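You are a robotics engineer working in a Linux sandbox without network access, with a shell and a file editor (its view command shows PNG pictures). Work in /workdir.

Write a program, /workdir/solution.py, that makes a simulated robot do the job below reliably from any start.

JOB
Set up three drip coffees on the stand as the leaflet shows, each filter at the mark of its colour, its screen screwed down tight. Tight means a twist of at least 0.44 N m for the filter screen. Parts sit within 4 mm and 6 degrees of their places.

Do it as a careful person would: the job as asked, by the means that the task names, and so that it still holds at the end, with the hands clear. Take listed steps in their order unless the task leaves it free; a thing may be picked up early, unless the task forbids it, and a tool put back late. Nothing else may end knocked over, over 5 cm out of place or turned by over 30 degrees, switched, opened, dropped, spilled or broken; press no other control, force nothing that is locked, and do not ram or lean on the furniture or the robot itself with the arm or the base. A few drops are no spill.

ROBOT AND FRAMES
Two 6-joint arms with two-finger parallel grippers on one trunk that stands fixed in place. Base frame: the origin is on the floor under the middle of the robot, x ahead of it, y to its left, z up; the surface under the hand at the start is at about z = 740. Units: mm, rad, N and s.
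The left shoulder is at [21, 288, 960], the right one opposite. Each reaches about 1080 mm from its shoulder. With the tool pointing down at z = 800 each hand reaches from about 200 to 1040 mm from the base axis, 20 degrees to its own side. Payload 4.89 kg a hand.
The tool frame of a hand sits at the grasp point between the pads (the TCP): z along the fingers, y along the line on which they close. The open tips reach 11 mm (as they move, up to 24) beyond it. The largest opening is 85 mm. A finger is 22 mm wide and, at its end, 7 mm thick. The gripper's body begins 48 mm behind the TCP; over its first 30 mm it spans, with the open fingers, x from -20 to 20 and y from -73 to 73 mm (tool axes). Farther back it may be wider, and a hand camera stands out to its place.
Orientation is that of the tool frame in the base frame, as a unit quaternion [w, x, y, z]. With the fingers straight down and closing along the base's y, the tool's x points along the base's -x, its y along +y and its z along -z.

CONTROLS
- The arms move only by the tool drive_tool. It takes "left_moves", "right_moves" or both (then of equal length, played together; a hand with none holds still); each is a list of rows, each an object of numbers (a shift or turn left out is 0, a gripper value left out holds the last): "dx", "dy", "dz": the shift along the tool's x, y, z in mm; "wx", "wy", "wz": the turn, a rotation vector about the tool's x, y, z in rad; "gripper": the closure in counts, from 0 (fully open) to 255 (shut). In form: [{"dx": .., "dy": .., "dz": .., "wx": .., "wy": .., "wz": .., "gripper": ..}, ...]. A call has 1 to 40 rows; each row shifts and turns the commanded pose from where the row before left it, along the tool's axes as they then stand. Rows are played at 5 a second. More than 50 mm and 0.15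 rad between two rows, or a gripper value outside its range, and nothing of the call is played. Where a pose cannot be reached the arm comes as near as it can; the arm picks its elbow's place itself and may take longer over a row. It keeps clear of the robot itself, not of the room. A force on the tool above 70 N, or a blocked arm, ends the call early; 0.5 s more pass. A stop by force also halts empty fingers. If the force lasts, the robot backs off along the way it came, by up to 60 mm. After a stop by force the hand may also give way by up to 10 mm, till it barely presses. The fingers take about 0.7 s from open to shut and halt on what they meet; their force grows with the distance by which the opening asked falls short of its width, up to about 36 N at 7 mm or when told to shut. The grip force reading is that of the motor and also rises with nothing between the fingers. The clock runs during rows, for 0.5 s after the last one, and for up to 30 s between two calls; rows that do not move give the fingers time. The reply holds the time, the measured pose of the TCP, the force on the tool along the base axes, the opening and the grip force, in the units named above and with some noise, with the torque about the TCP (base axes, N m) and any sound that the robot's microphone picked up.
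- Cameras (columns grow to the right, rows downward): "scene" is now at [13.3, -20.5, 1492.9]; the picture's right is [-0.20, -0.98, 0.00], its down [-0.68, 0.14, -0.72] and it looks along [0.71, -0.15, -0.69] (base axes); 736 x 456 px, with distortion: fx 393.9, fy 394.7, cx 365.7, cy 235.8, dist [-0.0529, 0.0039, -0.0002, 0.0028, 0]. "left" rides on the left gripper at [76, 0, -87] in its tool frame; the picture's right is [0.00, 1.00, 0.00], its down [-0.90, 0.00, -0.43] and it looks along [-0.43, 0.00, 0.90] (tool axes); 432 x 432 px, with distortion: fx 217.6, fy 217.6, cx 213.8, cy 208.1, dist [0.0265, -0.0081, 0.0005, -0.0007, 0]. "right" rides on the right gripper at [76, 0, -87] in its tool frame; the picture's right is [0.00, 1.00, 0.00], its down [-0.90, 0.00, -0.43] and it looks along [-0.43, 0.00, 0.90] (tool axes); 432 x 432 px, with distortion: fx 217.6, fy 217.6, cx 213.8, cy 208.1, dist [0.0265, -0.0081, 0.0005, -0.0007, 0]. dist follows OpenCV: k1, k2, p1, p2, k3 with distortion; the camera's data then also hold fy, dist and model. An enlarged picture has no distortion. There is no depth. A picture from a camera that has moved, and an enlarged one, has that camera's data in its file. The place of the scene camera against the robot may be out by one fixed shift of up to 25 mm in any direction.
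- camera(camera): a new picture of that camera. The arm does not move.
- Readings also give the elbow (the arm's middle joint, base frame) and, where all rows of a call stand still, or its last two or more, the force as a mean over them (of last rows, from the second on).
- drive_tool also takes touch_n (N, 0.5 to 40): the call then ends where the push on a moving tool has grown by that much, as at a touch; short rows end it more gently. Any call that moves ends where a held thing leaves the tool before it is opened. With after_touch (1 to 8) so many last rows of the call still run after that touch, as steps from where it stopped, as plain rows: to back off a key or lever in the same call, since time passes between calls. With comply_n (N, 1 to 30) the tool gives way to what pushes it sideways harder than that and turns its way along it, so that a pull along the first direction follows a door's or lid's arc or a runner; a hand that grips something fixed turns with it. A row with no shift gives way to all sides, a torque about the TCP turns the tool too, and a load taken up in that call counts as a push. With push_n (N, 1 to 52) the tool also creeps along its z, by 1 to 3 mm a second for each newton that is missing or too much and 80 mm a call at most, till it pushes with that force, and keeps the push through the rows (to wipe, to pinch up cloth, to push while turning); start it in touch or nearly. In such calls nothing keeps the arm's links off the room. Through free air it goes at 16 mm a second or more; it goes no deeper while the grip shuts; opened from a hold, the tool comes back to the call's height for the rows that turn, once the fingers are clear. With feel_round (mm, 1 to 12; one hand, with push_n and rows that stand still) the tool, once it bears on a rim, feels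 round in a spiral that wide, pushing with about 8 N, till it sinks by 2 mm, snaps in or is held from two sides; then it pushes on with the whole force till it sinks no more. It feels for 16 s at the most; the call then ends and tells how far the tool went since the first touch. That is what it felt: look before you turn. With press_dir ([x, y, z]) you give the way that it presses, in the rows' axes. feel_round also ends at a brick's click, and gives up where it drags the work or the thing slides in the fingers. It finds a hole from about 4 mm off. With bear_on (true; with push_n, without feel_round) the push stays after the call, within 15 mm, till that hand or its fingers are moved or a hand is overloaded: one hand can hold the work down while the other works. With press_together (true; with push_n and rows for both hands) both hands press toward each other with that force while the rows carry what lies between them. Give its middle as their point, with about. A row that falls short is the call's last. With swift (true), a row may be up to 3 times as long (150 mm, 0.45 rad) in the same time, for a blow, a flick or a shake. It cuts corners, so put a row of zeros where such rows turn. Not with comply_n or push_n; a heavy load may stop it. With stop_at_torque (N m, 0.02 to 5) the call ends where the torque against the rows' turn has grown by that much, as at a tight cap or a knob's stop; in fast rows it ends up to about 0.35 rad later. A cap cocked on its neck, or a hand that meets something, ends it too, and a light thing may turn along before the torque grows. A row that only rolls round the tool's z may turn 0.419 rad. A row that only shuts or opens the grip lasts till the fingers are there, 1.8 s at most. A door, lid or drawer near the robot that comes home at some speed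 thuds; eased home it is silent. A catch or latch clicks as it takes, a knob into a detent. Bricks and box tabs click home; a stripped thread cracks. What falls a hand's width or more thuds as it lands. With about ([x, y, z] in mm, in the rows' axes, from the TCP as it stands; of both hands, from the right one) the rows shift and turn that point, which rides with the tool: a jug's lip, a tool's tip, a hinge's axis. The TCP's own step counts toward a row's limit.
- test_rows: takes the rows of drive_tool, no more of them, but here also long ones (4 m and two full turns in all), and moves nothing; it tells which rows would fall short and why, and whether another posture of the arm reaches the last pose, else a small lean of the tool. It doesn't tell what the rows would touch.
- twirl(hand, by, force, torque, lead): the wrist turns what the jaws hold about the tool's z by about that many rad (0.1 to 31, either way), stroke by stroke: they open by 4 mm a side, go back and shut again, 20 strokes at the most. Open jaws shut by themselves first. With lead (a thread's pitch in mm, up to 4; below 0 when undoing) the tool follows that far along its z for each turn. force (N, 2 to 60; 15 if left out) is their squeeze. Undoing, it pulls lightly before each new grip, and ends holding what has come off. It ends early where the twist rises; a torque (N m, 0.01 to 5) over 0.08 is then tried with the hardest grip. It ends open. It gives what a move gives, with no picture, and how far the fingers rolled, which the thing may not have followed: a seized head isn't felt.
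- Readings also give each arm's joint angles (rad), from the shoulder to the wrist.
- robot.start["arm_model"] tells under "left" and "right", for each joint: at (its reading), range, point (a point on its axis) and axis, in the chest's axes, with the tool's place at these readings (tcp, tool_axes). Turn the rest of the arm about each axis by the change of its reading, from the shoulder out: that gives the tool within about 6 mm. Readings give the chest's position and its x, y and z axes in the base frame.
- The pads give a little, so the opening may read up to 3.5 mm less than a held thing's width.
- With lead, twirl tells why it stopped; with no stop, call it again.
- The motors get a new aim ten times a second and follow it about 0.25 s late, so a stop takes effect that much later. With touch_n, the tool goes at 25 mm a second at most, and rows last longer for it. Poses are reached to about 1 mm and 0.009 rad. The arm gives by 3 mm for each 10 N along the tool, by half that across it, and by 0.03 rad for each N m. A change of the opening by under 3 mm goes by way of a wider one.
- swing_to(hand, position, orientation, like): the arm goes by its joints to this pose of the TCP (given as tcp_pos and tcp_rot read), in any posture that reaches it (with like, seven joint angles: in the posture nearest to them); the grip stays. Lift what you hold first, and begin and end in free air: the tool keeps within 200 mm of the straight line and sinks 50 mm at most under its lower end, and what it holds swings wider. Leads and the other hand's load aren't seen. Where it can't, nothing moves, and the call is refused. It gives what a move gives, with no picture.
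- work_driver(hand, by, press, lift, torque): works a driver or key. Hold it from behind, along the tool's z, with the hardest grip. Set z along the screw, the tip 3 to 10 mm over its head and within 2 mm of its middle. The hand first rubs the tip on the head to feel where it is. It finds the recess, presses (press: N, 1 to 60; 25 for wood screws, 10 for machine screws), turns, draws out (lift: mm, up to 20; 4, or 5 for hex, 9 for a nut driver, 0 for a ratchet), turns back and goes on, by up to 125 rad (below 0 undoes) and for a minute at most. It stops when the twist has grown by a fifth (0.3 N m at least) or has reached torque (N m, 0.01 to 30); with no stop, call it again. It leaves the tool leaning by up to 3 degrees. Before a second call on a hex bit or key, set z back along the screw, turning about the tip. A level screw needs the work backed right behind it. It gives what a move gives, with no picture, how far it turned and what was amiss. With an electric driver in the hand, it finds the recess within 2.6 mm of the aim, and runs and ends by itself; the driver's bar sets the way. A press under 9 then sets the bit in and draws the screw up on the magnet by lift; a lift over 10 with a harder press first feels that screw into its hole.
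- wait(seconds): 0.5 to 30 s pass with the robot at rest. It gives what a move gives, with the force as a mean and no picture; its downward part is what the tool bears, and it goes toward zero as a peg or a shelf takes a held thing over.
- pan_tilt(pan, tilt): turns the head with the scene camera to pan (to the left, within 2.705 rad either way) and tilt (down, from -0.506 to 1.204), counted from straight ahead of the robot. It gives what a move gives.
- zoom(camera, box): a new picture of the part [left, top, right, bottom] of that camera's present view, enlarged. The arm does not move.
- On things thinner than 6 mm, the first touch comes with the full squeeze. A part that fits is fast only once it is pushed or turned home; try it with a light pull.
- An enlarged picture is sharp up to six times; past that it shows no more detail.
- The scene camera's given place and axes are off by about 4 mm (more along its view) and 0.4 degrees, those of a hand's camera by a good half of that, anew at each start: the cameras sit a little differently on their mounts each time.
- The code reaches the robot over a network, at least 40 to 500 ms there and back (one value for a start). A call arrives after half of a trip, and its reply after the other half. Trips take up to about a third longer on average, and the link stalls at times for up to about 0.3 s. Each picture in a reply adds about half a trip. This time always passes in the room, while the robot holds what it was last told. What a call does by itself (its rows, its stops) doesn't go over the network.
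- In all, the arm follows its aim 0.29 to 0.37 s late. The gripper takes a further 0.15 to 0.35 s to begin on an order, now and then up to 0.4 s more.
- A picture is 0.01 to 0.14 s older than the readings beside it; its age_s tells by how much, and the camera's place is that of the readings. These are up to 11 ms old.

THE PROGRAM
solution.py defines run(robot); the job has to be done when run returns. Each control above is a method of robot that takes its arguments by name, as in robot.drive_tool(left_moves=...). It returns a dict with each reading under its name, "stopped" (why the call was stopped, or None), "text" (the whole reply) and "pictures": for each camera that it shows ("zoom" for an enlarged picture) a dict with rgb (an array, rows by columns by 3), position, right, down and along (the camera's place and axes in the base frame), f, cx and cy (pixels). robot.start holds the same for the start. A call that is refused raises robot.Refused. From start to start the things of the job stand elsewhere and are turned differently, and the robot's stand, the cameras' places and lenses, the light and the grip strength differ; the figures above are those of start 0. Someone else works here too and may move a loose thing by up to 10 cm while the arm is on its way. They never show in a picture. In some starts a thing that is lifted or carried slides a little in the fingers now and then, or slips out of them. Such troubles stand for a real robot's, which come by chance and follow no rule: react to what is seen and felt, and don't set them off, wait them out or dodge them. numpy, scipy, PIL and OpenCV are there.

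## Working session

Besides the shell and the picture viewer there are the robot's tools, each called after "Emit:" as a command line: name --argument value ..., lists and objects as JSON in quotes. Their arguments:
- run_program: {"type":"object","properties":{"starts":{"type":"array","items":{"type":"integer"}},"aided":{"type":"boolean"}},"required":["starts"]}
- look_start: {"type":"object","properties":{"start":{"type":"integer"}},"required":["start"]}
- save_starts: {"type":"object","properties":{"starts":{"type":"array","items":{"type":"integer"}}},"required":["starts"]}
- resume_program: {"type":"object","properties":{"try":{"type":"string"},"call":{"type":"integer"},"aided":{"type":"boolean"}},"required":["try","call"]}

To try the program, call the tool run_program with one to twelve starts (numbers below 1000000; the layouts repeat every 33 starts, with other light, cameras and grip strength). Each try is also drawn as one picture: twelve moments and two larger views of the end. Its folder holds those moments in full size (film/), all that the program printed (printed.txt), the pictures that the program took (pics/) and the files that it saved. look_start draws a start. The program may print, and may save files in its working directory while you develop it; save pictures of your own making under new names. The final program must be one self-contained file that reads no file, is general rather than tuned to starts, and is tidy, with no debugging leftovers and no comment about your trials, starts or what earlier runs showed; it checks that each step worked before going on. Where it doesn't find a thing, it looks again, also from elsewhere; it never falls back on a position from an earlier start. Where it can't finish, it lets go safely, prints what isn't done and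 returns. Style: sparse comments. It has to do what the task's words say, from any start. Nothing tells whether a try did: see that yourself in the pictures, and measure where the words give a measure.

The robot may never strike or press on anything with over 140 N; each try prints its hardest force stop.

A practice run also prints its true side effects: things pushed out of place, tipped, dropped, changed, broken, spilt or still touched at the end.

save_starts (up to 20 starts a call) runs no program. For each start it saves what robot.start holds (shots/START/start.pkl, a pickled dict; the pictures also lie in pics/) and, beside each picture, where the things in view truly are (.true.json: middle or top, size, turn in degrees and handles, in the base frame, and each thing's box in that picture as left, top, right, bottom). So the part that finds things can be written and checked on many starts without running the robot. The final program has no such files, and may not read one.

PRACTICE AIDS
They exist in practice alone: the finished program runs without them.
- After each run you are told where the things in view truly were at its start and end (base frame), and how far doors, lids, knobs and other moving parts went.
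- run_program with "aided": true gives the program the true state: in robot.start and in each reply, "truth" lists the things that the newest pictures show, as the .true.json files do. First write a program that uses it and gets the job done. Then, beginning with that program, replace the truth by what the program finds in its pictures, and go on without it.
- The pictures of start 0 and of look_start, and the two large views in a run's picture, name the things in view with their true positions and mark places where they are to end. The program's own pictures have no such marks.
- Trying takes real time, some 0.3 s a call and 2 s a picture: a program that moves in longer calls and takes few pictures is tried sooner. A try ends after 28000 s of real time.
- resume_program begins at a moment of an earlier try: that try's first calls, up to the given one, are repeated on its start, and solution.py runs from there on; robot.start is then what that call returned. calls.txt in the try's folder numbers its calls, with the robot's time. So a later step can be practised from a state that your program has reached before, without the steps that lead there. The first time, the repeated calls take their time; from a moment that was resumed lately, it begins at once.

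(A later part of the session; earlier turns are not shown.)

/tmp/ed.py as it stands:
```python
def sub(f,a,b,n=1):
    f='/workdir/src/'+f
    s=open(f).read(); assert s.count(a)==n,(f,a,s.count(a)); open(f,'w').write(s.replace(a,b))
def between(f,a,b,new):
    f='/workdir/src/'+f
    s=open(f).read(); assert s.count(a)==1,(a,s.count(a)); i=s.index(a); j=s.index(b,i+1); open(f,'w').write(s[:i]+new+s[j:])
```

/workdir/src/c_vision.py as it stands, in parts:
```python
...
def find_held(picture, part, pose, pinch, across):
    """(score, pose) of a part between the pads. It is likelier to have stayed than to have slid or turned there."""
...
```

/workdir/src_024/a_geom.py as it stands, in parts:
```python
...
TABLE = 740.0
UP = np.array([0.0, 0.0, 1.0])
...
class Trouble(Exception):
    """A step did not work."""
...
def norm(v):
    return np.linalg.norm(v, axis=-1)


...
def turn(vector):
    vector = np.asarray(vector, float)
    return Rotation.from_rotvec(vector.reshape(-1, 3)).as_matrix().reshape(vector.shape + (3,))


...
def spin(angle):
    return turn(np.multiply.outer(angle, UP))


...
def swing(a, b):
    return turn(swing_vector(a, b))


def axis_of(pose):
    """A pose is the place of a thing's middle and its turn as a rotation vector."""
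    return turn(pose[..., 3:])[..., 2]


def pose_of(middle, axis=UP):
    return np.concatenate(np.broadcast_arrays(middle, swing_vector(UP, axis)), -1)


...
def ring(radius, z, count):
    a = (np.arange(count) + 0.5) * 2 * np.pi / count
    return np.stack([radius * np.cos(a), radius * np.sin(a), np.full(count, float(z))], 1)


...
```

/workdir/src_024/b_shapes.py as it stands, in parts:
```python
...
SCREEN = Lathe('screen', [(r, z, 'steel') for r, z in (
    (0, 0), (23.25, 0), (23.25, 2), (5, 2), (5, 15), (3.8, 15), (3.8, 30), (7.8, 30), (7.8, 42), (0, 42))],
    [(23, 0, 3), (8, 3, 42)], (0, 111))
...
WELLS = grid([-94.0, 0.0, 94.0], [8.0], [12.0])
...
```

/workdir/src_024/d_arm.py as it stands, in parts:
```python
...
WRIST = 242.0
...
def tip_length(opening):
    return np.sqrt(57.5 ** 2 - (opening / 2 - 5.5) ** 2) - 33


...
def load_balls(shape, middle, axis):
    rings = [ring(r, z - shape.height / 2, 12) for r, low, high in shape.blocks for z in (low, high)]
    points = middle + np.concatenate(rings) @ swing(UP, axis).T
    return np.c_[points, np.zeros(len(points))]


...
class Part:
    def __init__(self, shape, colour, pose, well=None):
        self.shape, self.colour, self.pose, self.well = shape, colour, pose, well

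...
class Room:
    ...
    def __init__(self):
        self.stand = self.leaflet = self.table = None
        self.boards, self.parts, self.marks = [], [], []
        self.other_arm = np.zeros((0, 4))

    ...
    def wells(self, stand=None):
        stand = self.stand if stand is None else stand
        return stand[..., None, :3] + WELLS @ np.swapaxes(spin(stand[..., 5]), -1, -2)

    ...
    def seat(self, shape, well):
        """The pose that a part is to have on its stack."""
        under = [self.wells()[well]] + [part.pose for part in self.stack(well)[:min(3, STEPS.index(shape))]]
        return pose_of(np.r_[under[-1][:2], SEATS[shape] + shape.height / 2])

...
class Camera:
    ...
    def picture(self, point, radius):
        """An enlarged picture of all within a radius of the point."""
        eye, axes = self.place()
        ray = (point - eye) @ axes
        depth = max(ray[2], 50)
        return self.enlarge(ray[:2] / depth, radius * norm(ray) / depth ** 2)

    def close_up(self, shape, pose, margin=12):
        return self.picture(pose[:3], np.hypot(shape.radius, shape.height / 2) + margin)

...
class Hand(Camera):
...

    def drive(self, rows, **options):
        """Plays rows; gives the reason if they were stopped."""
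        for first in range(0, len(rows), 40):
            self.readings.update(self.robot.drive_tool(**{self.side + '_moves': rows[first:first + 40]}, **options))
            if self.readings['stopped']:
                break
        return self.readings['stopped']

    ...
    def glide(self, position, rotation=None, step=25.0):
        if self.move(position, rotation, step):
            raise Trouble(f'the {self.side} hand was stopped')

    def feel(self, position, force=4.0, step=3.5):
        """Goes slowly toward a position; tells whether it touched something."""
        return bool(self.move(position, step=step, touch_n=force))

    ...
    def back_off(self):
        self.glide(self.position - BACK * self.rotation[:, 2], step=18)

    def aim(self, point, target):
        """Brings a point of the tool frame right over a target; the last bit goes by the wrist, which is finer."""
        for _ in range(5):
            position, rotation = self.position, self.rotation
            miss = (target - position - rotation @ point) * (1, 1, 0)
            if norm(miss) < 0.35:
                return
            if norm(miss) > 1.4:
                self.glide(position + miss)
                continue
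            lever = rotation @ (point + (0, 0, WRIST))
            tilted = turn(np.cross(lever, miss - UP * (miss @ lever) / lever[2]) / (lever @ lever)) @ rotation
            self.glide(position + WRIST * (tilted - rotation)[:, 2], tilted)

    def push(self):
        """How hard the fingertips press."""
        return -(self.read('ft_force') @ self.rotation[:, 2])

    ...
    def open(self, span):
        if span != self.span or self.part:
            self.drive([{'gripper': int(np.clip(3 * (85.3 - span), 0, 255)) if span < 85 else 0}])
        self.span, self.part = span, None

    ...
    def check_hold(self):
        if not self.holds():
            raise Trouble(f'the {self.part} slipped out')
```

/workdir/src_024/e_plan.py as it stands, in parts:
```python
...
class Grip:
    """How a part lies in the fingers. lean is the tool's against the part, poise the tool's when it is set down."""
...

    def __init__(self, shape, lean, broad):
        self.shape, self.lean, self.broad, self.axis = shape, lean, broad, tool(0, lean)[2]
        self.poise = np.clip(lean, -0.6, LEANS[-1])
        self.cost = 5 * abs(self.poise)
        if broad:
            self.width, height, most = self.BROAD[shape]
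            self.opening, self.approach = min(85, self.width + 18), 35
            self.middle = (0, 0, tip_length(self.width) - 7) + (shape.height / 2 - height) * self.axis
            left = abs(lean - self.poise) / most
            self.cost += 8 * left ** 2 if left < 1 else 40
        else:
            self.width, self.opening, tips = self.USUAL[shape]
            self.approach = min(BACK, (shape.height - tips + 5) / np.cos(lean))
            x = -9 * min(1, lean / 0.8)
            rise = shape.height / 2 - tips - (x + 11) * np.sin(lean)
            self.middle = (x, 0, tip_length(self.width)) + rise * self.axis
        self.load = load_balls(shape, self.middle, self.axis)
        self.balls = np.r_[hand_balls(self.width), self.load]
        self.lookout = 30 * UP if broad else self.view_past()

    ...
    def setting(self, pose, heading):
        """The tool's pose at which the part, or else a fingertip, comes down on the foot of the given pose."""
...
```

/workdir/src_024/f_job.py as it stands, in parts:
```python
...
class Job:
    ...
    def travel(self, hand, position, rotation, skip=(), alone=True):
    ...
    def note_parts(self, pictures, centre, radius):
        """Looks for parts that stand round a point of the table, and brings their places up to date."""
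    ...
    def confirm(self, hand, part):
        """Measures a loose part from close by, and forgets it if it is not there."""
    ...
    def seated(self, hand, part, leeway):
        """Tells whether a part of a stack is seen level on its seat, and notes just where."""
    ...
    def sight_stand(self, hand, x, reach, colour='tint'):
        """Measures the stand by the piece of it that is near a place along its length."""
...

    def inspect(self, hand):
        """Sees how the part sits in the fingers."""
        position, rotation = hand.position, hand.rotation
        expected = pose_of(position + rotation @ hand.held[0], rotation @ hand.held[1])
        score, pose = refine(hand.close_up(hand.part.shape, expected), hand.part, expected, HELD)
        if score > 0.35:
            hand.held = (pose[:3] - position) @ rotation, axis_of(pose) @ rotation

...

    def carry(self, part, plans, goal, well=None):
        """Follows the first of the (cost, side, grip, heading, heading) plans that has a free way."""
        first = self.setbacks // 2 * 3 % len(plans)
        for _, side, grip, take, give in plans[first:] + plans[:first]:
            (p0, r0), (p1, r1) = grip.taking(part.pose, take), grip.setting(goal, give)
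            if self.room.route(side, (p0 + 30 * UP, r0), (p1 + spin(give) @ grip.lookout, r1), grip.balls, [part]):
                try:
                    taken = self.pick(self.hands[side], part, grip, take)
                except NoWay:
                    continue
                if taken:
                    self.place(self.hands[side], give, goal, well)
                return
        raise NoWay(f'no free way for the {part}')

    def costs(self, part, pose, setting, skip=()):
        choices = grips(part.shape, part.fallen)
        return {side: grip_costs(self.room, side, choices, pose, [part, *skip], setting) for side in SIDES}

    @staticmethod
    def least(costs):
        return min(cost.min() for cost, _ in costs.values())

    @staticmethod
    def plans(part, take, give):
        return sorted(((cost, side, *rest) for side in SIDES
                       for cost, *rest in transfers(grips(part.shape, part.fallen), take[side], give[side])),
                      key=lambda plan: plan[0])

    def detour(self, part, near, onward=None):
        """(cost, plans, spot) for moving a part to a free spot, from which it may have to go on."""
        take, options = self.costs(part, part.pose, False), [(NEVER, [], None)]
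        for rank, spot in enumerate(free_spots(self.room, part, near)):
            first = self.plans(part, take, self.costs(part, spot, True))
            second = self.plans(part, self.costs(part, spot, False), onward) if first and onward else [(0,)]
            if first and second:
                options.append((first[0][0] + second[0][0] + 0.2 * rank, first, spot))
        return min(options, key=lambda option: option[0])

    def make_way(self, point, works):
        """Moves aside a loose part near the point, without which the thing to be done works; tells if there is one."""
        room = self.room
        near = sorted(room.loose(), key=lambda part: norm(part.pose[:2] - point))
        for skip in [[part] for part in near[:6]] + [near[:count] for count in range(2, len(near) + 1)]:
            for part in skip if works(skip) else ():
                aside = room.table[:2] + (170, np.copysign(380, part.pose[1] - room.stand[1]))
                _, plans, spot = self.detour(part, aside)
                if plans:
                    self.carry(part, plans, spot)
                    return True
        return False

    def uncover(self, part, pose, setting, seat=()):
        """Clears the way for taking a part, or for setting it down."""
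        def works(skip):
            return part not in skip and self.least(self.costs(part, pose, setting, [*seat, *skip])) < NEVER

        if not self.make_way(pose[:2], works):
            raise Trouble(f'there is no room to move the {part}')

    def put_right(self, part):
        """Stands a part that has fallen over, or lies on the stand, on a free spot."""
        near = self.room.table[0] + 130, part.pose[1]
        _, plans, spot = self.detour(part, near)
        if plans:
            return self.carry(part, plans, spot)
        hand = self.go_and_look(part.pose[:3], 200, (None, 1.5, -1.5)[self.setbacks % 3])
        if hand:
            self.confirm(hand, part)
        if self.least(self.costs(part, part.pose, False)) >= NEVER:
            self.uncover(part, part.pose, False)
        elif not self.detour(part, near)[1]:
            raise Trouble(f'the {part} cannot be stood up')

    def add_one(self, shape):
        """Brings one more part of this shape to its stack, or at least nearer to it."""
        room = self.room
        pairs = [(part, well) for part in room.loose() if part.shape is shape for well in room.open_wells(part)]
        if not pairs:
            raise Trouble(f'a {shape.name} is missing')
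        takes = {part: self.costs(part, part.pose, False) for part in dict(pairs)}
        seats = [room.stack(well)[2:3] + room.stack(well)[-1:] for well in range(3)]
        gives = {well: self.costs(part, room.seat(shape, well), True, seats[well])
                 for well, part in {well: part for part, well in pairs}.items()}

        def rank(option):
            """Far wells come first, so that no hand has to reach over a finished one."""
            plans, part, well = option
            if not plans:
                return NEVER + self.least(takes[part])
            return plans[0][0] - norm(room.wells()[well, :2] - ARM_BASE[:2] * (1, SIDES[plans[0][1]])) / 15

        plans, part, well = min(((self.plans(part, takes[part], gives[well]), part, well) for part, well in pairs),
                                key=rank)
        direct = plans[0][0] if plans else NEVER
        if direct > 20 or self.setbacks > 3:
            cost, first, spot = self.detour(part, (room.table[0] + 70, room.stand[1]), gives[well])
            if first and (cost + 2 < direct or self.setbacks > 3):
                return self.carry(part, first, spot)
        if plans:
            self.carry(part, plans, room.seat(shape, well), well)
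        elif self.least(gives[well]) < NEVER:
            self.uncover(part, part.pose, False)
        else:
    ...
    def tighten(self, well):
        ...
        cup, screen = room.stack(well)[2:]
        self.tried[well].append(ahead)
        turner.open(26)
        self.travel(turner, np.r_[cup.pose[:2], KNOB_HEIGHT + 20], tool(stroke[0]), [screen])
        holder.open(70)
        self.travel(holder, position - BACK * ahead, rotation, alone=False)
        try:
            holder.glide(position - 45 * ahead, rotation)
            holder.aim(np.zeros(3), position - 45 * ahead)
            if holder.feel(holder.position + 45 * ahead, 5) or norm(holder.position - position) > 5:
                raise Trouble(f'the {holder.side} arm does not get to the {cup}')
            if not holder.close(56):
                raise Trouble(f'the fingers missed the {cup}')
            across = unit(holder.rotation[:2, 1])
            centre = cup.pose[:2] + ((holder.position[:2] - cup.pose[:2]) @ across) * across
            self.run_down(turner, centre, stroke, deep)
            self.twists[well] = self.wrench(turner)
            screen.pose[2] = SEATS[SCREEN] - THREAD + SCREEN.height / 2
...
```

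```bash
cd /workdir && python - <<'E'
import sys; sys.path.insert(0,'/tmp')
from ed import *
between('d_arm.py',"    def aim(self","    def push(self",'''    def aim(self, point, target, way=UP):
        """Lines a point of the tool frame up with a target; the last bit goes by the wrist, which is finer."""
        for _ in range(5):
            position, rotation = self.position, self.rotation
            miss = target - position - rotation @ point
            miss -= (miss @ way) * way
            if norm(miss) < 0.35:
                return
            if norm(miss) > 1.4:
                self.glide(position + miss)
                continue
            lever = rotation @ (point + (0, 0, WRIST))
            tilted = turn(np.cross(lever, miss - way * (miss @ lever) / (way @ lever)) / (lever @ lever)) @ rotation
            self.glide(position + WRIST * (tilted - rotation)[:, 2], tilted)

''')
sub('e_plan.py',"def __init__(self, shape, lean, broad):","def __init__(self, shape, lean, broad, middle=None):")
sub('e_plan.py',"""        self.load = load_balls(shape, self.middle, self.axis)
""","""        if middle is not None:
            self.middle = middle
        self.load = load_balls(shape, self.middle, self.axis)
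""")
between('f_job.py',"    def inspect(self","    def carry(self",'''    @staticmethod
    def inspect(hand):
        """Sees how the part sits in the fingers. One that has turned there has to be set down and taken anew."""
        part, position, rotation = hand.part, hand.position, hand.rotation
        expected = pose_of(position + rotation @ hand.held[0], rotation @ hand.held[1])
        pinch = position + (tip_length(hand.span) - 7) * rotation[:, 2]
        score, pose = find_held(hand.close_up(part.shape, expected), part, expected, pinch, rotation[:, 1])
        if score > 0.35:
            hand.held = (pose[:3] - position) @ rotation, axis_of(pose) @ rotation
        middle, axis = hand.held
        lean = np.arctan2(axis[0], -axis[2])
        if abs(lean - hand.grip.lean) > 0.25:
            hand.grip = Grip(part.shape, lean, True, middle)
            raise Trouble(f'the {part} has turned in the fingers')

    def lower(self, hand, target, rim, leeway):
        """Brings the held part's foot level down on a target, past a rim so high above it; tells if it got there."""
        self.inspect(hand)
        foot, rotation = hand.foot(), swing(hand.rotation @ hand.held[1], UP) @ hand.rotation

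        def height():
            return (hand.position + hand.rotation @ foot - target)[2]

        start = target + (rim + 3) * UP - rotation @ foot
        hand.glide(start, rotation, 12)
        hand.aim(foot, target)
        touched = rim > 8 and hand.feel(hand.position + (8.5 - height()) * UP)
        if not touched:
            hand.aim(foot, target)
            touched = hand.feel(hand.position - (height() + leeway + 3) * UP, 3, step=1.6)
        hand.check_hold()
        if touched and height() < leeway:
            return True
        hand.glide(start + 10 * UP, step=12)
        return False

    def place(self, hand, heading, goal, well=None):
        """Sets the held part down at a pose: on a well's stack, or on a free spot."""
        room, part, grip = self.room, hand.part, hand.grip
        position, rotation = grip.setting(goal, heading)
        self.travel(hand, position + spin(heading) @ grip.lookout, rotation)
        if not grip.broad:
            self.inspect(hand)
        stack = [] if well is None else room.stack(well)
        if well is None:
            self.note_parts([hand.picture(goal[:3], 150)], goal[:2], 130)
            if any(norm(other.pose[:2] - goal[:2]) < other.shape.radius + part.shape.radius + 10
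                   for other in room.parts):
                raise Trouble('the free spot is taken')
        elif not stack:
            self.sight_stand(hand, WELLS[well, 0], 70, room.marks[well])
        elif not self.seated(hand, stack[:3][-1], 9) and not self.setbacks:
            raise Trouble(f'the seat of the {part} is not where it was')
        goal = goal if well is None else room.seat(part.shape, well)
        target = goal[:3] - part.shape.height / 2 * UP
        tops = [under.pose[2] + under.shape.height / 2 for under in stack]
        rim = 3 if well is None else max(tops + [TABLE + 24]) - target[2]
        self.travel(hand, grip.setting(goal, heading)[0] + (rim + 15) * UP, rotation)
        if grip.broad:
            hand.feel(hand.position - 30 * UP, 3)
        elif not any(self.lower(hand, target + nudge, rim, 9 if well is None else 1.8)
                     for nudge in np.r_[np.zeros((2, 3)), ring(1.0, 0, 4)]):
            raise Trouble(f'the {part} does not go home')
        if well is not None and part.shape is not SCREEN:
            # Each seat has about a millimetre of play; it is used to keep the stack over its well.
            off = (room.wells()[well] - target) * (1, 1, 0)
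            hand.aim(hand.foot(), target + off / max(norm(off), 1))
        part.pose, part.well = goal.copy(), well
        room.parts.append(part)
        hand.open(min(85, hand.span + 10))
        hand.back_off()
        if well is None:
            self.confirm(hand, part)
        elif part.shape is not SCREEN and not self.seated(hand, part, 3.5):
            raise Trouble(f'the {part} may not sit right')

''')
sub('d_arm.py',"""    def drive(self, rows""","""    def foot(self):
        return self.held[0] - self.part.shape.height / 2 * self.held[1]

    def drive(self, rows""")
sub('f_job.py',"holder.aim(np.zeros(3), position - 45 * ahead)","holder.aim(np.zeros(3), position, ahead)")
sub('f_job.py',"if holder.feel(holder.position + 45 * ahead, 5) or norm(holder.position - position) > 5:","if holder.feel(position, 5) or norm(holder.position - position) > 5:")
E
sed -n '/def tighten/,/def run_down/p' src/f_job.py; grep -A3 "^  [ 0-9]*/.*TIGHTEN" runs/024_start1/log.txt | head
```

```text
    def tighten(self, well):
        """One hand holds the cup while the other screws the screen down."""
        room = self.room
        plan = screwing_plan(room, well, tried=self.tried[well])
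        if plan is None:
            if not self.make_way(room.wells()[well, :2], lambda skip: screwing_plan(room, well, skip) is not None):
                raise Trouble('there is no room to screw the screen down')
            return
        _, turner, holder, (position, rotation), stroke, deep = plan
        turner, holder, ahead = self.hands[turner], self.hands[holder], rotation[:, 2]
        cup, screen = room.stack(well)[2:]
        self.tried[well].append(ahead)
        turner.open(26)
        self.travel(turner, np.r_[cup.pose[:2], KNOB_HEIGHT + 20], tool(stroke[0]), [screen])
        holder.open(70)
        self.travel(holder, position - BACK * ahead, rotation, alone=False)
        try:
            holder.glide(position - 45 * ahead, rotation)
            holder.aim(np.zeros(3), position, ahead)
            if holder.feel(position, 5) or norm(holder.position - position) > 5:
                raise Trouble(f'the {holder.side} arm does not get to the {cup}')
            if not holder.close(56):
                raise Trouble(f'the fingers missed the {cup}')
            across = unit(holder.rotation[:2, 1])
            centre = cup.pose[:2] + ((holder.position[:2] - cup.pose[:2]) @ across) * across
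            self.run_down(turner, centre, stroke, deep)
            self.twists[well] = self.wrench(turner)
            screen.pose[2] = SEATS[SCREEN] - THREAD + SCREEN.height / 2
        finally:
            turner.ease()
            turner.open(19)
            turner.move(np.r_[turner.position[:2], KNOB_HEIGHT + 20], step=12)
            holder.open(70)
            holder.back_off()
            self.park(holder)

    def run_down(self, hand, centre, stroke, deep):
  534/ 962 #311 TIGHTEN 2
  screwing 14.0 right holder z [ 0.74 -0.63 -0.24] [   9. -321.] -181
    aim [-0.51 -0.28]
    #322 feel left False short [ 0.  -0.9 -0.3] F [-0.6, -0.1, 0.4]
--
  717/1377 #426 TIGHTEN 1
  screwing 10.8 right holder z [ 0.8  -0.55 -0.24] [   7. -323.] -193
    aim [0.06 0.23]
    #431 feel left False short [ 1.  -0.1 -1.2] F [-0.8, -0.2, -0.3]
--
```

```bash
cd /workdir && wc -l src/*.py && cat build.sh && cat dev/log.py
```

```text
   88 src/a_geom.py
  158 src/b_shapes.py
  272 src/c_vision.py
  414 src/d_arm.py
  195 src/e_plan.py
  697 src/f_job.py
 1824 total
#!/bin/bash
cd /workdir; cat src/[a-y]_*.py > solution.py; if [ -n "$1" ]; then cat "$@" >> solution.py; fi; python -c "import ast;ast.parse(open('solution.py').read())"


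# ---- dev logging
import time as _t, pickle as _pk, traceback as _tb, sys as _sys
_T0=_t.time()
import builtins as _b
_LOG=open('log.txt','w')
_S={'n':0,'t':0}
def print(*a):
    _b.print(*a,file=_LOG,flush=True)
    if str(a[0]).startswith('Trouble') and not isinstance(a[1],Trouble): _b.print(_tb.format_exc(),file=_LOG,flush=True); _b.print('BUG',repr(a[1]))
    if str(a[0]).startswith(('Trouble','Giving','Not done','cpu','twists')): _b.print('#%d'%_S['n'],*a)
def _now(): return '%5.0f/%4.0f #%d'%(_S['t'],_t.time()-_T0,_S['n'])
_TRUTH={}
def _near(name,p):
    T=[t for t in _TRUTH.get('last') or [] if name in t['name']]
    if not T or p is None: return ''
    t=min(T,key=lambda t:norm(np.array(t['centre'])-p[:3]))
    return 'truth d=%s tilt %s'%(np.round(p[:3]-t['centre'],1),t['tilt'])
class _Spy:
    def __init__(s,robot): s._r=robot; s.start=robot.start; s.Refused=robot.Refused
    def __getattr__(s,name):
        def call(**kw):
            r=getattr(s._r,name)(**kw); _S['n']+=1; _S['t']=r.get('t',_S['t'])
            if r.get('truth'): _TRUTH['last']=r['truth']; _TRUTH['n']=_S['n']
            if name=='drive_tool':
                ex=[l for l in r['text'].split('\n') if not l.startswith(('t:','left','right','chest','head','stopped'))]
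                ex=[l for l in ex if not l.startswith(('hardest press','stops so far'))]
                if ex: print('    #%d'%_S['n'],str(ex)[:260])
                if r['stopped'] and 'as much as was asked' not in r['stopped']: print('    #%d STOP'%_S['n'],r['stopped'][:160])
            return r
        return call
def _wrap(cls,name,before=None,after=None):
    f=getattr(cls,name) if cls else globals()[name]
    def g(*a,**k):
        if before: before(*a,**k)
        r=f(*a,**k)
        if after: after(r,*a,**k)
        return r
    if cls: setattr(cls,name,g)
    else: globals()[name]=g
_r=lambda v,n=1:np.round(v,n)+0
_SP=lambda s:[k for k in('STANDING','HELD','LOOSE','LEVEL') if globals()[k] is s][0]
_wrap(None,'refine',after=lambda r,P,part,pose,spread:print('  #%d refine'%_S['n'],_SP(spread),part,'%.2f'%r[0],_r(r[1][:3]),'moved',_r(r[1][:3]-pose[:3]),'tilt %.1f'%np.degrees(norm(r[1][3:5])),_near(part.shape.name,r[1])))
_wrap(Job,'locate',after=lambda r,j,c,kind,pose:print('  #%d locate'%_S['n'],c.name,kind[0].name,kind[1],'from',_r(pose[:3],0),'%.2f'%r[0],r[1] is not None and (_r(r[1][:3]).tolist(),'tilt %.0f'%np.degrees(norm(r[1][3:]))),_near(kind[0].name,r[1])))
_wrap(Job,'seated',after=lambda r,*a:r or print('  NOT SEATED'))
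_wrap(Hand,'swing_home',after=lambda r,h:print('  SWING',h.side,h.read('tcp_pos'),h.read('joint angles'),h.readings['stopped']))
_wrap(Job,'inspect',after=lambda r,j,h:print('    held',_r(h.held[0]),_r(np.degrees(h.held[1])),'open',h.read('opening')))
_wrap(Job,'pick',before=lambda j,h,part,g,hd:print(_now(),'PICK',part,_r(part.pose[:3],0),h.side,'head %.0f lean %.0f'%(np.degrees(hd),np.degrees(g.lean)),'broad'*bool(g.broad)),after=lambda r,*a:r or print('  replan'))
_wrap(Job,'place',before=lambda j,h,hd,goal,well=None:print(_now(),'PLACE',h.part,_r(goal[:3]),well,'head %.0f'%np.degrees(hd)))
_wrap(Job,'carry',before=lambda j,part,plans,goal,well=None:print(_now(),'carry',part,'cost %.1f'%plans[0][0],well))
_wrap(Job,'tighten',before=lambda j,w:print(_now(),'TIGHTEN',w),after=lambda r,j,w:print('  twist',j.twists))
_wrap(Job,'bring_stand',before=lambda j:print(_now(),'BRING',_r(j.room.stand,2)))
_wrap(None,'stand_move',after=lambda r,room,limit,skip=():print('  stand_move',limit,None if r is None else _r(r-room.stand,2),[str(p) for p in skip]))
for _n in ('make_way','put_right','set_aside','search','review','leave'): _wrap(Job,_n,before=lambda j,*a,_n=_n:print(_now(),_n.upper()))
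_wrap(Job,'sight_stand',after=lambda r,j,*a:print('  #%d stand'%_S['n'],_r(j.room.stand,2),_near('stand',j.room.stand)))
_wrap(Hand,'feel',after=lambda r,h,p,*a,**k:print('    #%d feel'%_S['n'],h.side,r,'short',_r(h.position-p),'F',h.read('ft_force')))
_wrap(Hand,'close',after=lambda r,h,w:print('    close',h.side,w,r,h.read('opening')))
_wrap(Hand,'aim',after=lambda r,h,point,target:print('    aim',_r((target-h.position-h.rotation@point)[:2],2)))
def _room(r,j):
    R=j.room; print(_now(),'stand',_r(R.stand[[0,1,5]],2),R.marks,'table',_r(R.table[[0,1,5]],2),'leaflet',_r(R.leaflet[[0,1,5]],2).tolist(),'boards',[_r(b[[0,1,5]],2).tolist() for b in R.boards],'missing',[(s.name,c) for s,c in j.missing()],'mount',_r(j.head.mount[:3]))
    print('  truth',[(t['name'],t['centre'],t['tilt']) for t in _TRUTH.get('last') or [] if t['tilt']>12 or t['centre'][2]<700])
    if j.begun: print('  loose',[(str(p),_r(p.pose[:3],0).tolist(),round(np.degrees(norm(p.pose[3:])))) for p in R.loose()])
_wrap(Job,'survey',after=_room)
_wrap(None,'calibrate',after=lambda r,pictures,stand:print('  mount',_r(r[0][:3],2),_r(np.degrees(r[0][3:]),2),'stand',_r(r[1][:2],2),_r(np.degrees(r[1][5]),2),len(pictures),_near('stand',r[1])))
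def _dump(r,j):
    _room(r,j); R=j.room; _S['d']=_S.get('d',-1)+1
    _pk.dump(dict(stand=R.stand,table=R.table,leaflet=R.leaflet,boards=R.boards,marks=R.marks,parts=[(p.shape.name,p.colour,p.pose,p.well) for p in R.parts],mounts={s:h.mount for s,h in j.hands.items()},head=j.head.mount),open('room%s.pkl'%(_S['d'] or ''),'wb'))
_wrap(Job,'look_round',after=_dump)
def _sp(p,room,*a,**k):
    if p and _sys._getframe(2).f_code.co_name=='tighten': print('  screwing',round(p[0],1),p[1],'holder z',_r(p[3][1][:,2],2),_r(np.degrees(p[4]),0),round(np.degrees(p[5])))
_wrap(None,'screwing_plan',after=_sp)
def _yaws(h):
    return [(t['name'][-3:],t['yaw']) for t in _TRUTH.get('last') or [] if t['name'][-3:] in('een','cup') and norm(np.array(t['centre'][:2])-h.position[:2])<15],_TRUTH.get('n')
def _tw(r,h,rows,**o):
    if 'stop_at_torque' in o or _sys._getframe(2).f_code.co_name=='wrench': print('    #%d tw'%_S['n'],bool(r),h.read('wrist_torque')[2],h.readings[('left' if h.side=='right' else 'right')+'_wrist_torque'][2],h.read('ft_force'),h.read('tcp_pos'),h.read('opening'),'hd %.0f'%np.degrees(np.arctan2(h.rotation[1,0],h.rotation[0,0])),_yaws(h))
_wrap(Hand,'drive',after=_tw)
_wrap(Job,'report',after=lambda r,j:print('twists',{k:round(float(v),2) for k,v in j.twists.items()}))
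_run=run
def run(robot):
    import resource
    _run(_Spy(robot))
    print('cpu %.0f s, real %.0f s, robot %.0f s, peak %.0f MB'%(_t.process_time(),_t.time()-_T0,_S['t'],resource.getrusage(0).ru_maxrss/1e3))
```

```bash
cd /workdir && cat src/a_geom.py src/b_shapes.py
```

```text
"""Sets up three drip coffees on their stand: glass, saucer, cup, screen (screwed tight), lid."""
from contextlib import contextmanager, suppress
from copy import copy
from functools import lru_cache
from itertools import product

import cv2
import numpy as np
from scipy.optimize import least_squares, linear_sum_assignment
from scipy.spatial import cKDTree
from scipy.spatial.transform import Rotation

TABLE = 740.0
UP = np.array([0.0, 0.0, 1.0])
COLOURS = ('red', 'gold', 'blue')
PAINTS = COLOURS + ('dark', 'milk', 'steel', 'wood', 'bamboo', 'paper', 'tint')


class Trouble(Exception):
    """A step did not work."""


class NoWay(Trouble):
    """No free path was found, and nothing has moved."""


# ---------------------------------------------------------------- geometry

def norm(v):
    return np.linalg.norm(v, axis=-1)


def unit(v):
    return v / np.maximum(norm(v), 1e-9)[..., None]


def dot(a, b):
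    return (a * b).sum(-1)


def turn(vector):
    vector = np.asarray(vector, float)
    return Rotation.from_rotvec(vector.reshape(-1, 3)).as_matrix().reshape(vector.shape + (3,))


def turn_vector(matrix):
    return Rotation.from_matrix(matrix).as_rotvec()


def spin(angle):
    return turn(np.multiply.outer(angle, UP))


def swing_vector(a, b):
    """The shortest rotation that takes direction a to direction b."""
    axis = np.cross(a, b) + (1e-8, 0, 0)
    return unit(axis) * np.arctan2(norm(axis), dot(a, b))[..., None]


def swing(a, b):
    return turn(swing_vector(a, b))


def axis_of(pose):
    """A pose is the place of a thing's middle and its turn as a rotation vector."""
    return turn(pose[..., 3:])[..., 2]


def pose_of(middle, axis=UP):
    return np.concatenate(np.broadcast_arrays(middle, swing_vector(UP, axis)), -1)


def apply(matrix, vector):
    return (matrix @ np.asarray(vector)[..., None])[..., 0]


def grid(*axes):
    return np.stack(np.meshgrid(*axes, indexing='ij'), -1).reshape(-1, len(axes))


def ring(radius, z, count):
    a = (np.arange(count) + 0.5) * 2 * np.pi / count
    return np.stack([radius * np.cos(a), radius * np.sin(a), np.full(count, float(z))], 1)


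def ramp(x, low, high):
    return np.clip((x - low) / (high - low), 0, 1)


# ---------------------------------------------------------------- shapes

def circle_edge(radius, z, spacing, centre=(0, 0, 0)):
    points = ring(radius, z, max(10, int(2 * np.pi * radius / spacing)))
    return points + centre, unit(np.cross(UP, points))


def line_edges(corners, spacing):
    edges = []
    for a, b in zip(np.array(corners[:-1], float), np.array(corners[1:], float)):
        count = max(1, round(norm(b - a) / spacing))
        along = (np.arange(count)[:, None] + 0.5) / count
        edges.append((a + along * (b - a), np.tile(unit(b - a), (count, 1))))
    return edges


def rectangle(x, y, width, depth, z):
    return [(x + i * width / 2, y + j * depth / 2, z) for i, j in ((-1, -1), (1, -1), (1, 1), (-1, 1), (-1, -1))]


def join(pairs):
    return tuple(np.concatenate(column) for column in zip(*pairs))


class Rigid:
    """A thing that turns only about the vertical: its edges, and spots of known paint."""
    moved, offset = np.add, np.subtract

    def __init__(self, edges, spots):
        self.outline = join(edges) + join([(np.array(p, float), np.full(len(p), PAINTS.index(paint)))
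                                           for paint, p in spots])
        self.radius = norm(self.outline[0]).max()

    def piece(self, x, reach):
        """Only so much of it as lies near a place along its length."""
        points, tangents, spots, paints = self.outline
        edges, painted = (np.abs(p[:, 0] - x) < reach for p in (points, spots))
        piece = copy(self)
        piece.outline = points[edges], tangents[edges], spots[painted], paints[painted]
        return piece

    def views(self, eye, poses):
        for group in np.array_split(np.arange(len(poses)), len(poses) // 20000 + 1):
            yield group, spin(poses[group, 5]), self.outline


class Lathe:
    """A round part. Profiles are (radius, height, paint of the face that follows), from its foot."""

    def __init__(self, name, profile, blocks, rests, shell=()):
        self.name, self.profile, self.blocks, self.rests = name, profile, blocks, np.radians(rests)
        self.radius = max(r for r, _, _ in blocks)
        self.height = max(top for _, _, top in blocks)
        self.faces = [(np.array(a[:2], float), np.array(b[:2], float), a[2])
                      for line in (profile, shell) for a, b in zip(line, line[1:])]
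        section = np.zeros((4 * 80, 4 * 45), np.uint8)
        cv2.fillPoly(section, [np.array([(4 * r, 4 * z + 8) for r, z, _ in profile], np.int32)], 1)
        self.section = cv2.erode(section, np.ones((5, 5), np.uint8)).astype(bool)

    def depth(self, tilt):
        """How far its lowest point lies under its middle."""
        return max(r * np.sin(tilt) + (self.height / 2 - z) * np.cos(tilt) for r, *ends in self.blocks for z in ends)

    def unrest(self, tilt):
        """From 0 to 1, how far a tilt is from one at which it lies still."""
        return ramp(np.abs(tilt - self.rests).min(), 0.25, 0.5)

    def in_sight(self, points, eye):
        rays = points[:, None] + unit(eye - points)[:, None] * np.arange(1, 90, 0.8)[:, None]
        r = np.clip(4 * norm(rays[..., :2]) + 0.5, 0, self.section.shape[1] - 1).astype(int)
        z = np.clip(4 * rays[..., 2] + 8.5, 0, self.section.shape[0] - 1).astype(int)
        return ~self.section[z, r].any(1)

    @lru_cache(maxsize=None)
    def outline(self, elevation, distance):
        """What an eye in the part's x-z plane sees of it, about the part's middle."""
        middle = UP * self.height / 2
        eye = middle + distance * np.array([np.cos(elevation), 0, np.sin(elevation)])
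        spacing = 3 if distance < 500 else 5
        creases = {tuple(end) for face in self.faces for end in face[:2] if end[0] > 2.5}
        edges = [circle_edge(r, z, spacing) for r, z in sorted(creases)]
        spots = []
        for a, b, paint in self.faces:
            out, up = unit(b - a)[::-1] * (1, -1)
            cosine = (a[0] - up * (eye[2] - a[1]) / out) / max(eye[0], 1e-3) if out > 0.1 else 1
            if abs(cosine) < 1 and norm(b - a) > 4:
                for sine in np.sqrt(1 - cosine ** 2) * np.array([-1, 1]):
                    edges += line_edges([(r * cosine, r * sine, z) for r, z in (a, b)],
                                        0.6 * spacing / max(np.cos(elevation), 0.1))
            for r, _, z in line_edges([(a[0], 0, a[1]), (b[0], 0, b[1])], 8)[0][0]:
                points = ring(r, z, max(3, int(r * min(norm(b - a), 8) / 14)))
                facing = dot(out * unit(points * (1, 1, 0)) + up * UP, unit(eye - points)) > 0.25
                if paint:
                    spots.append((points[facing], np.full(facing.sum(), PAINTS.index(paint))))
        (points, tangents), (spots, paints) = join(edges), join(spots)
        seen, shown = self.in_sight(points, eye), self.in_sight(spots, eye)
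        return points[seen] - middle, tangents[seen], spots[shown] - middle, paints[shown]

    def views(self, eye, poses):
        axis, to_eye = axis_of(poses), eye - poses[:, :3]
        side = unit(np.cross(axis, to_eye) + 1e-6)
        frames = np.stack([np.cross(side, axis), side, axis], -1)
        elevation = np.round(np.arcsin(np.clip(dot(axis, unit(to_eye)), -1, 1)) / 0.05)
        keys = elevation + 1j * np.round(8 * np.log(norm(to_eye)))
        for key in np.unique(keys):
            group = np.flatnonzero(keys == key)
            yield group, frames[group], self.outline(0.05 * key.real, np.exp(key.imag / 8))

    @staticmethod
    def moved(poses, steps):
        return pose_of(poses[..., :3] + steps[..., :3], apply(turn(steps[..., 3:]), axis_of(poses)))

    @staticmethod
    def offset(poses, origin):
        return np.concatenate([(poses - origin)[..., :3], swing_vector(axis_of(origin), axis_of(poses))], -1)


# After each profile: the part as a pile of (radius, bottom, top), and the tilts at which it lies still.
GLASS = Lathe('glass', [(0, 8, 'milk'), (21.4, 8, 'milk'), (22, 22, 'milk'), (0, 22, None)],
              [(28, 0, 72)], (0, 87, 180), shell=[(24, 0, None), (28, 72, None), (25, 72, None)])
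SAUCER = Lathe('saucer', [(r, z, 'tint') for r, z in (
    (0, 0), (24, 0), (24, 7), (40, 7), (40, 19), (37.7, 19), (37.7, 10), (31.2, 10), (31.2, 16), (29.3, 16),
    (29.3, 10), (0, 10))], [(24, 0, 7), (40, 7, 19)], (0, 180))
CUP = Lathe('cup', [(0, 0, 'tint'), (28, 0, 'tint'), (28, 50, 'tint'), (25, 50, 'tint'), (25, 18, 'dark'),
                    (0, 18, None)], [(28, 0, 50)], (0, 90, 180))
SCREEN = Lathe('screen', [(r, z, 'steel') for r, z in (
    (0, 0), (23.25, 0), (23.25, 2), (5, 2), (5, 15), (3.8, 15), (3.8, 30), (7.8, 30), (7.8, 42), (0, 42))],
    [(23, 0, 3), (8, 3, 42)], (0, 111))
LID = Lathe('lid', [(r, z, 'tint') for r, z in (
    (0, 0), (24, 0), (24, 6), (29.5, 6), (29.5, 8), (24, 8), (24, 19), (20, 22))]
    + [(9, 22, 'dark'), (9, 36, 'dark'), (0, 36, None)], [(29.5, 0, 8), (24, 8, 22), (9, 22, 36)], (0, 126))
CUP_WITH_SCREEN = Lathe('cup', CUP.profile[:4] + [(25, 18, None)] + [(r, z + 18, p) for r, z, p in SCREEN.profile[1:]],
                        CUP.blocks, (0,))
TINTED = (SAUCER, CUP, LID)
STEPS = (GLASS, SAUCER, CUP, SCREEN, LID)
# Height of each part's foot in the stack; the screen's is where it meets the thread.
SEATS = {GLASS: TABLE + 12, SAUCER: TABLE + 77, CUP: TABLE + 87, SCREEN: TABLE + 110, LID: TABLE + 131}
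THREAD = 5.0

WELLS = grid([-94.0, 0.0, 94.0], [8.0], [12.0])
MARKS = [grid(x + np.array([-15, 0, 15]), [-40], [12]) for x in WELLS[:, 0]]
STAND = Rigid(line_edges(rectangle(0, 0, 270, 110, 12), 10)
              + [circle_edge(25.7, 0, 5, well) for well in WELLS]
              + [edge for x in WELLS[:, 0] for edge in line_edges(rectangle(x, -40, 50, 18, 12), 6)],
              [('wood', grid([-128, -47, 47, 128], [-20, 15, 45], [12])), ('tint', np.concatenate(MARKS))])
BOARD = Rigid([edge for depth, z in ((318, 6), (330, 6)) for edge in line_edges(rectangle(0, 0, 250, depth, z), 12)
               if abs(edge[1][0, 0]) > 0.5]
              + [edge for x, z in ((125, 4), (-125, 4), (-125, -4))
                 for edge in line_edges([(x, -159, z), (x, 159, z)], 12)],
              [('bamboo', grid([-115, -60, 60, 115], np.linspace(-145, 145, 6), [4])),
               ('steel', grid([-145, 145], np.linspace(-145, 145, 6), [-4]))])
LEAFLET = Rigid(line_edges([(0, -213, 0), (0, 213, 0), (150, 213, 265), (150, -213, 265), (0, -213, 0)], 12),
                [('paper', [(150 * t, y, 265 * t) for t in (0.05, 0.5, 0.92) for y in range(-190, 191, 76)])])
TABLE_TOP = Rigid(line_edges([(600, 600, 0), (50, 600, 0)], 15) + line_edges([(0, 550, 0), (0, -550, 0)], 15)
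                  + line_edges([(50, -600, 0), (600, -600, 0)], 15),
                  [('steel', grid([15, 200, 400], [-575, 575], [0]))])
```

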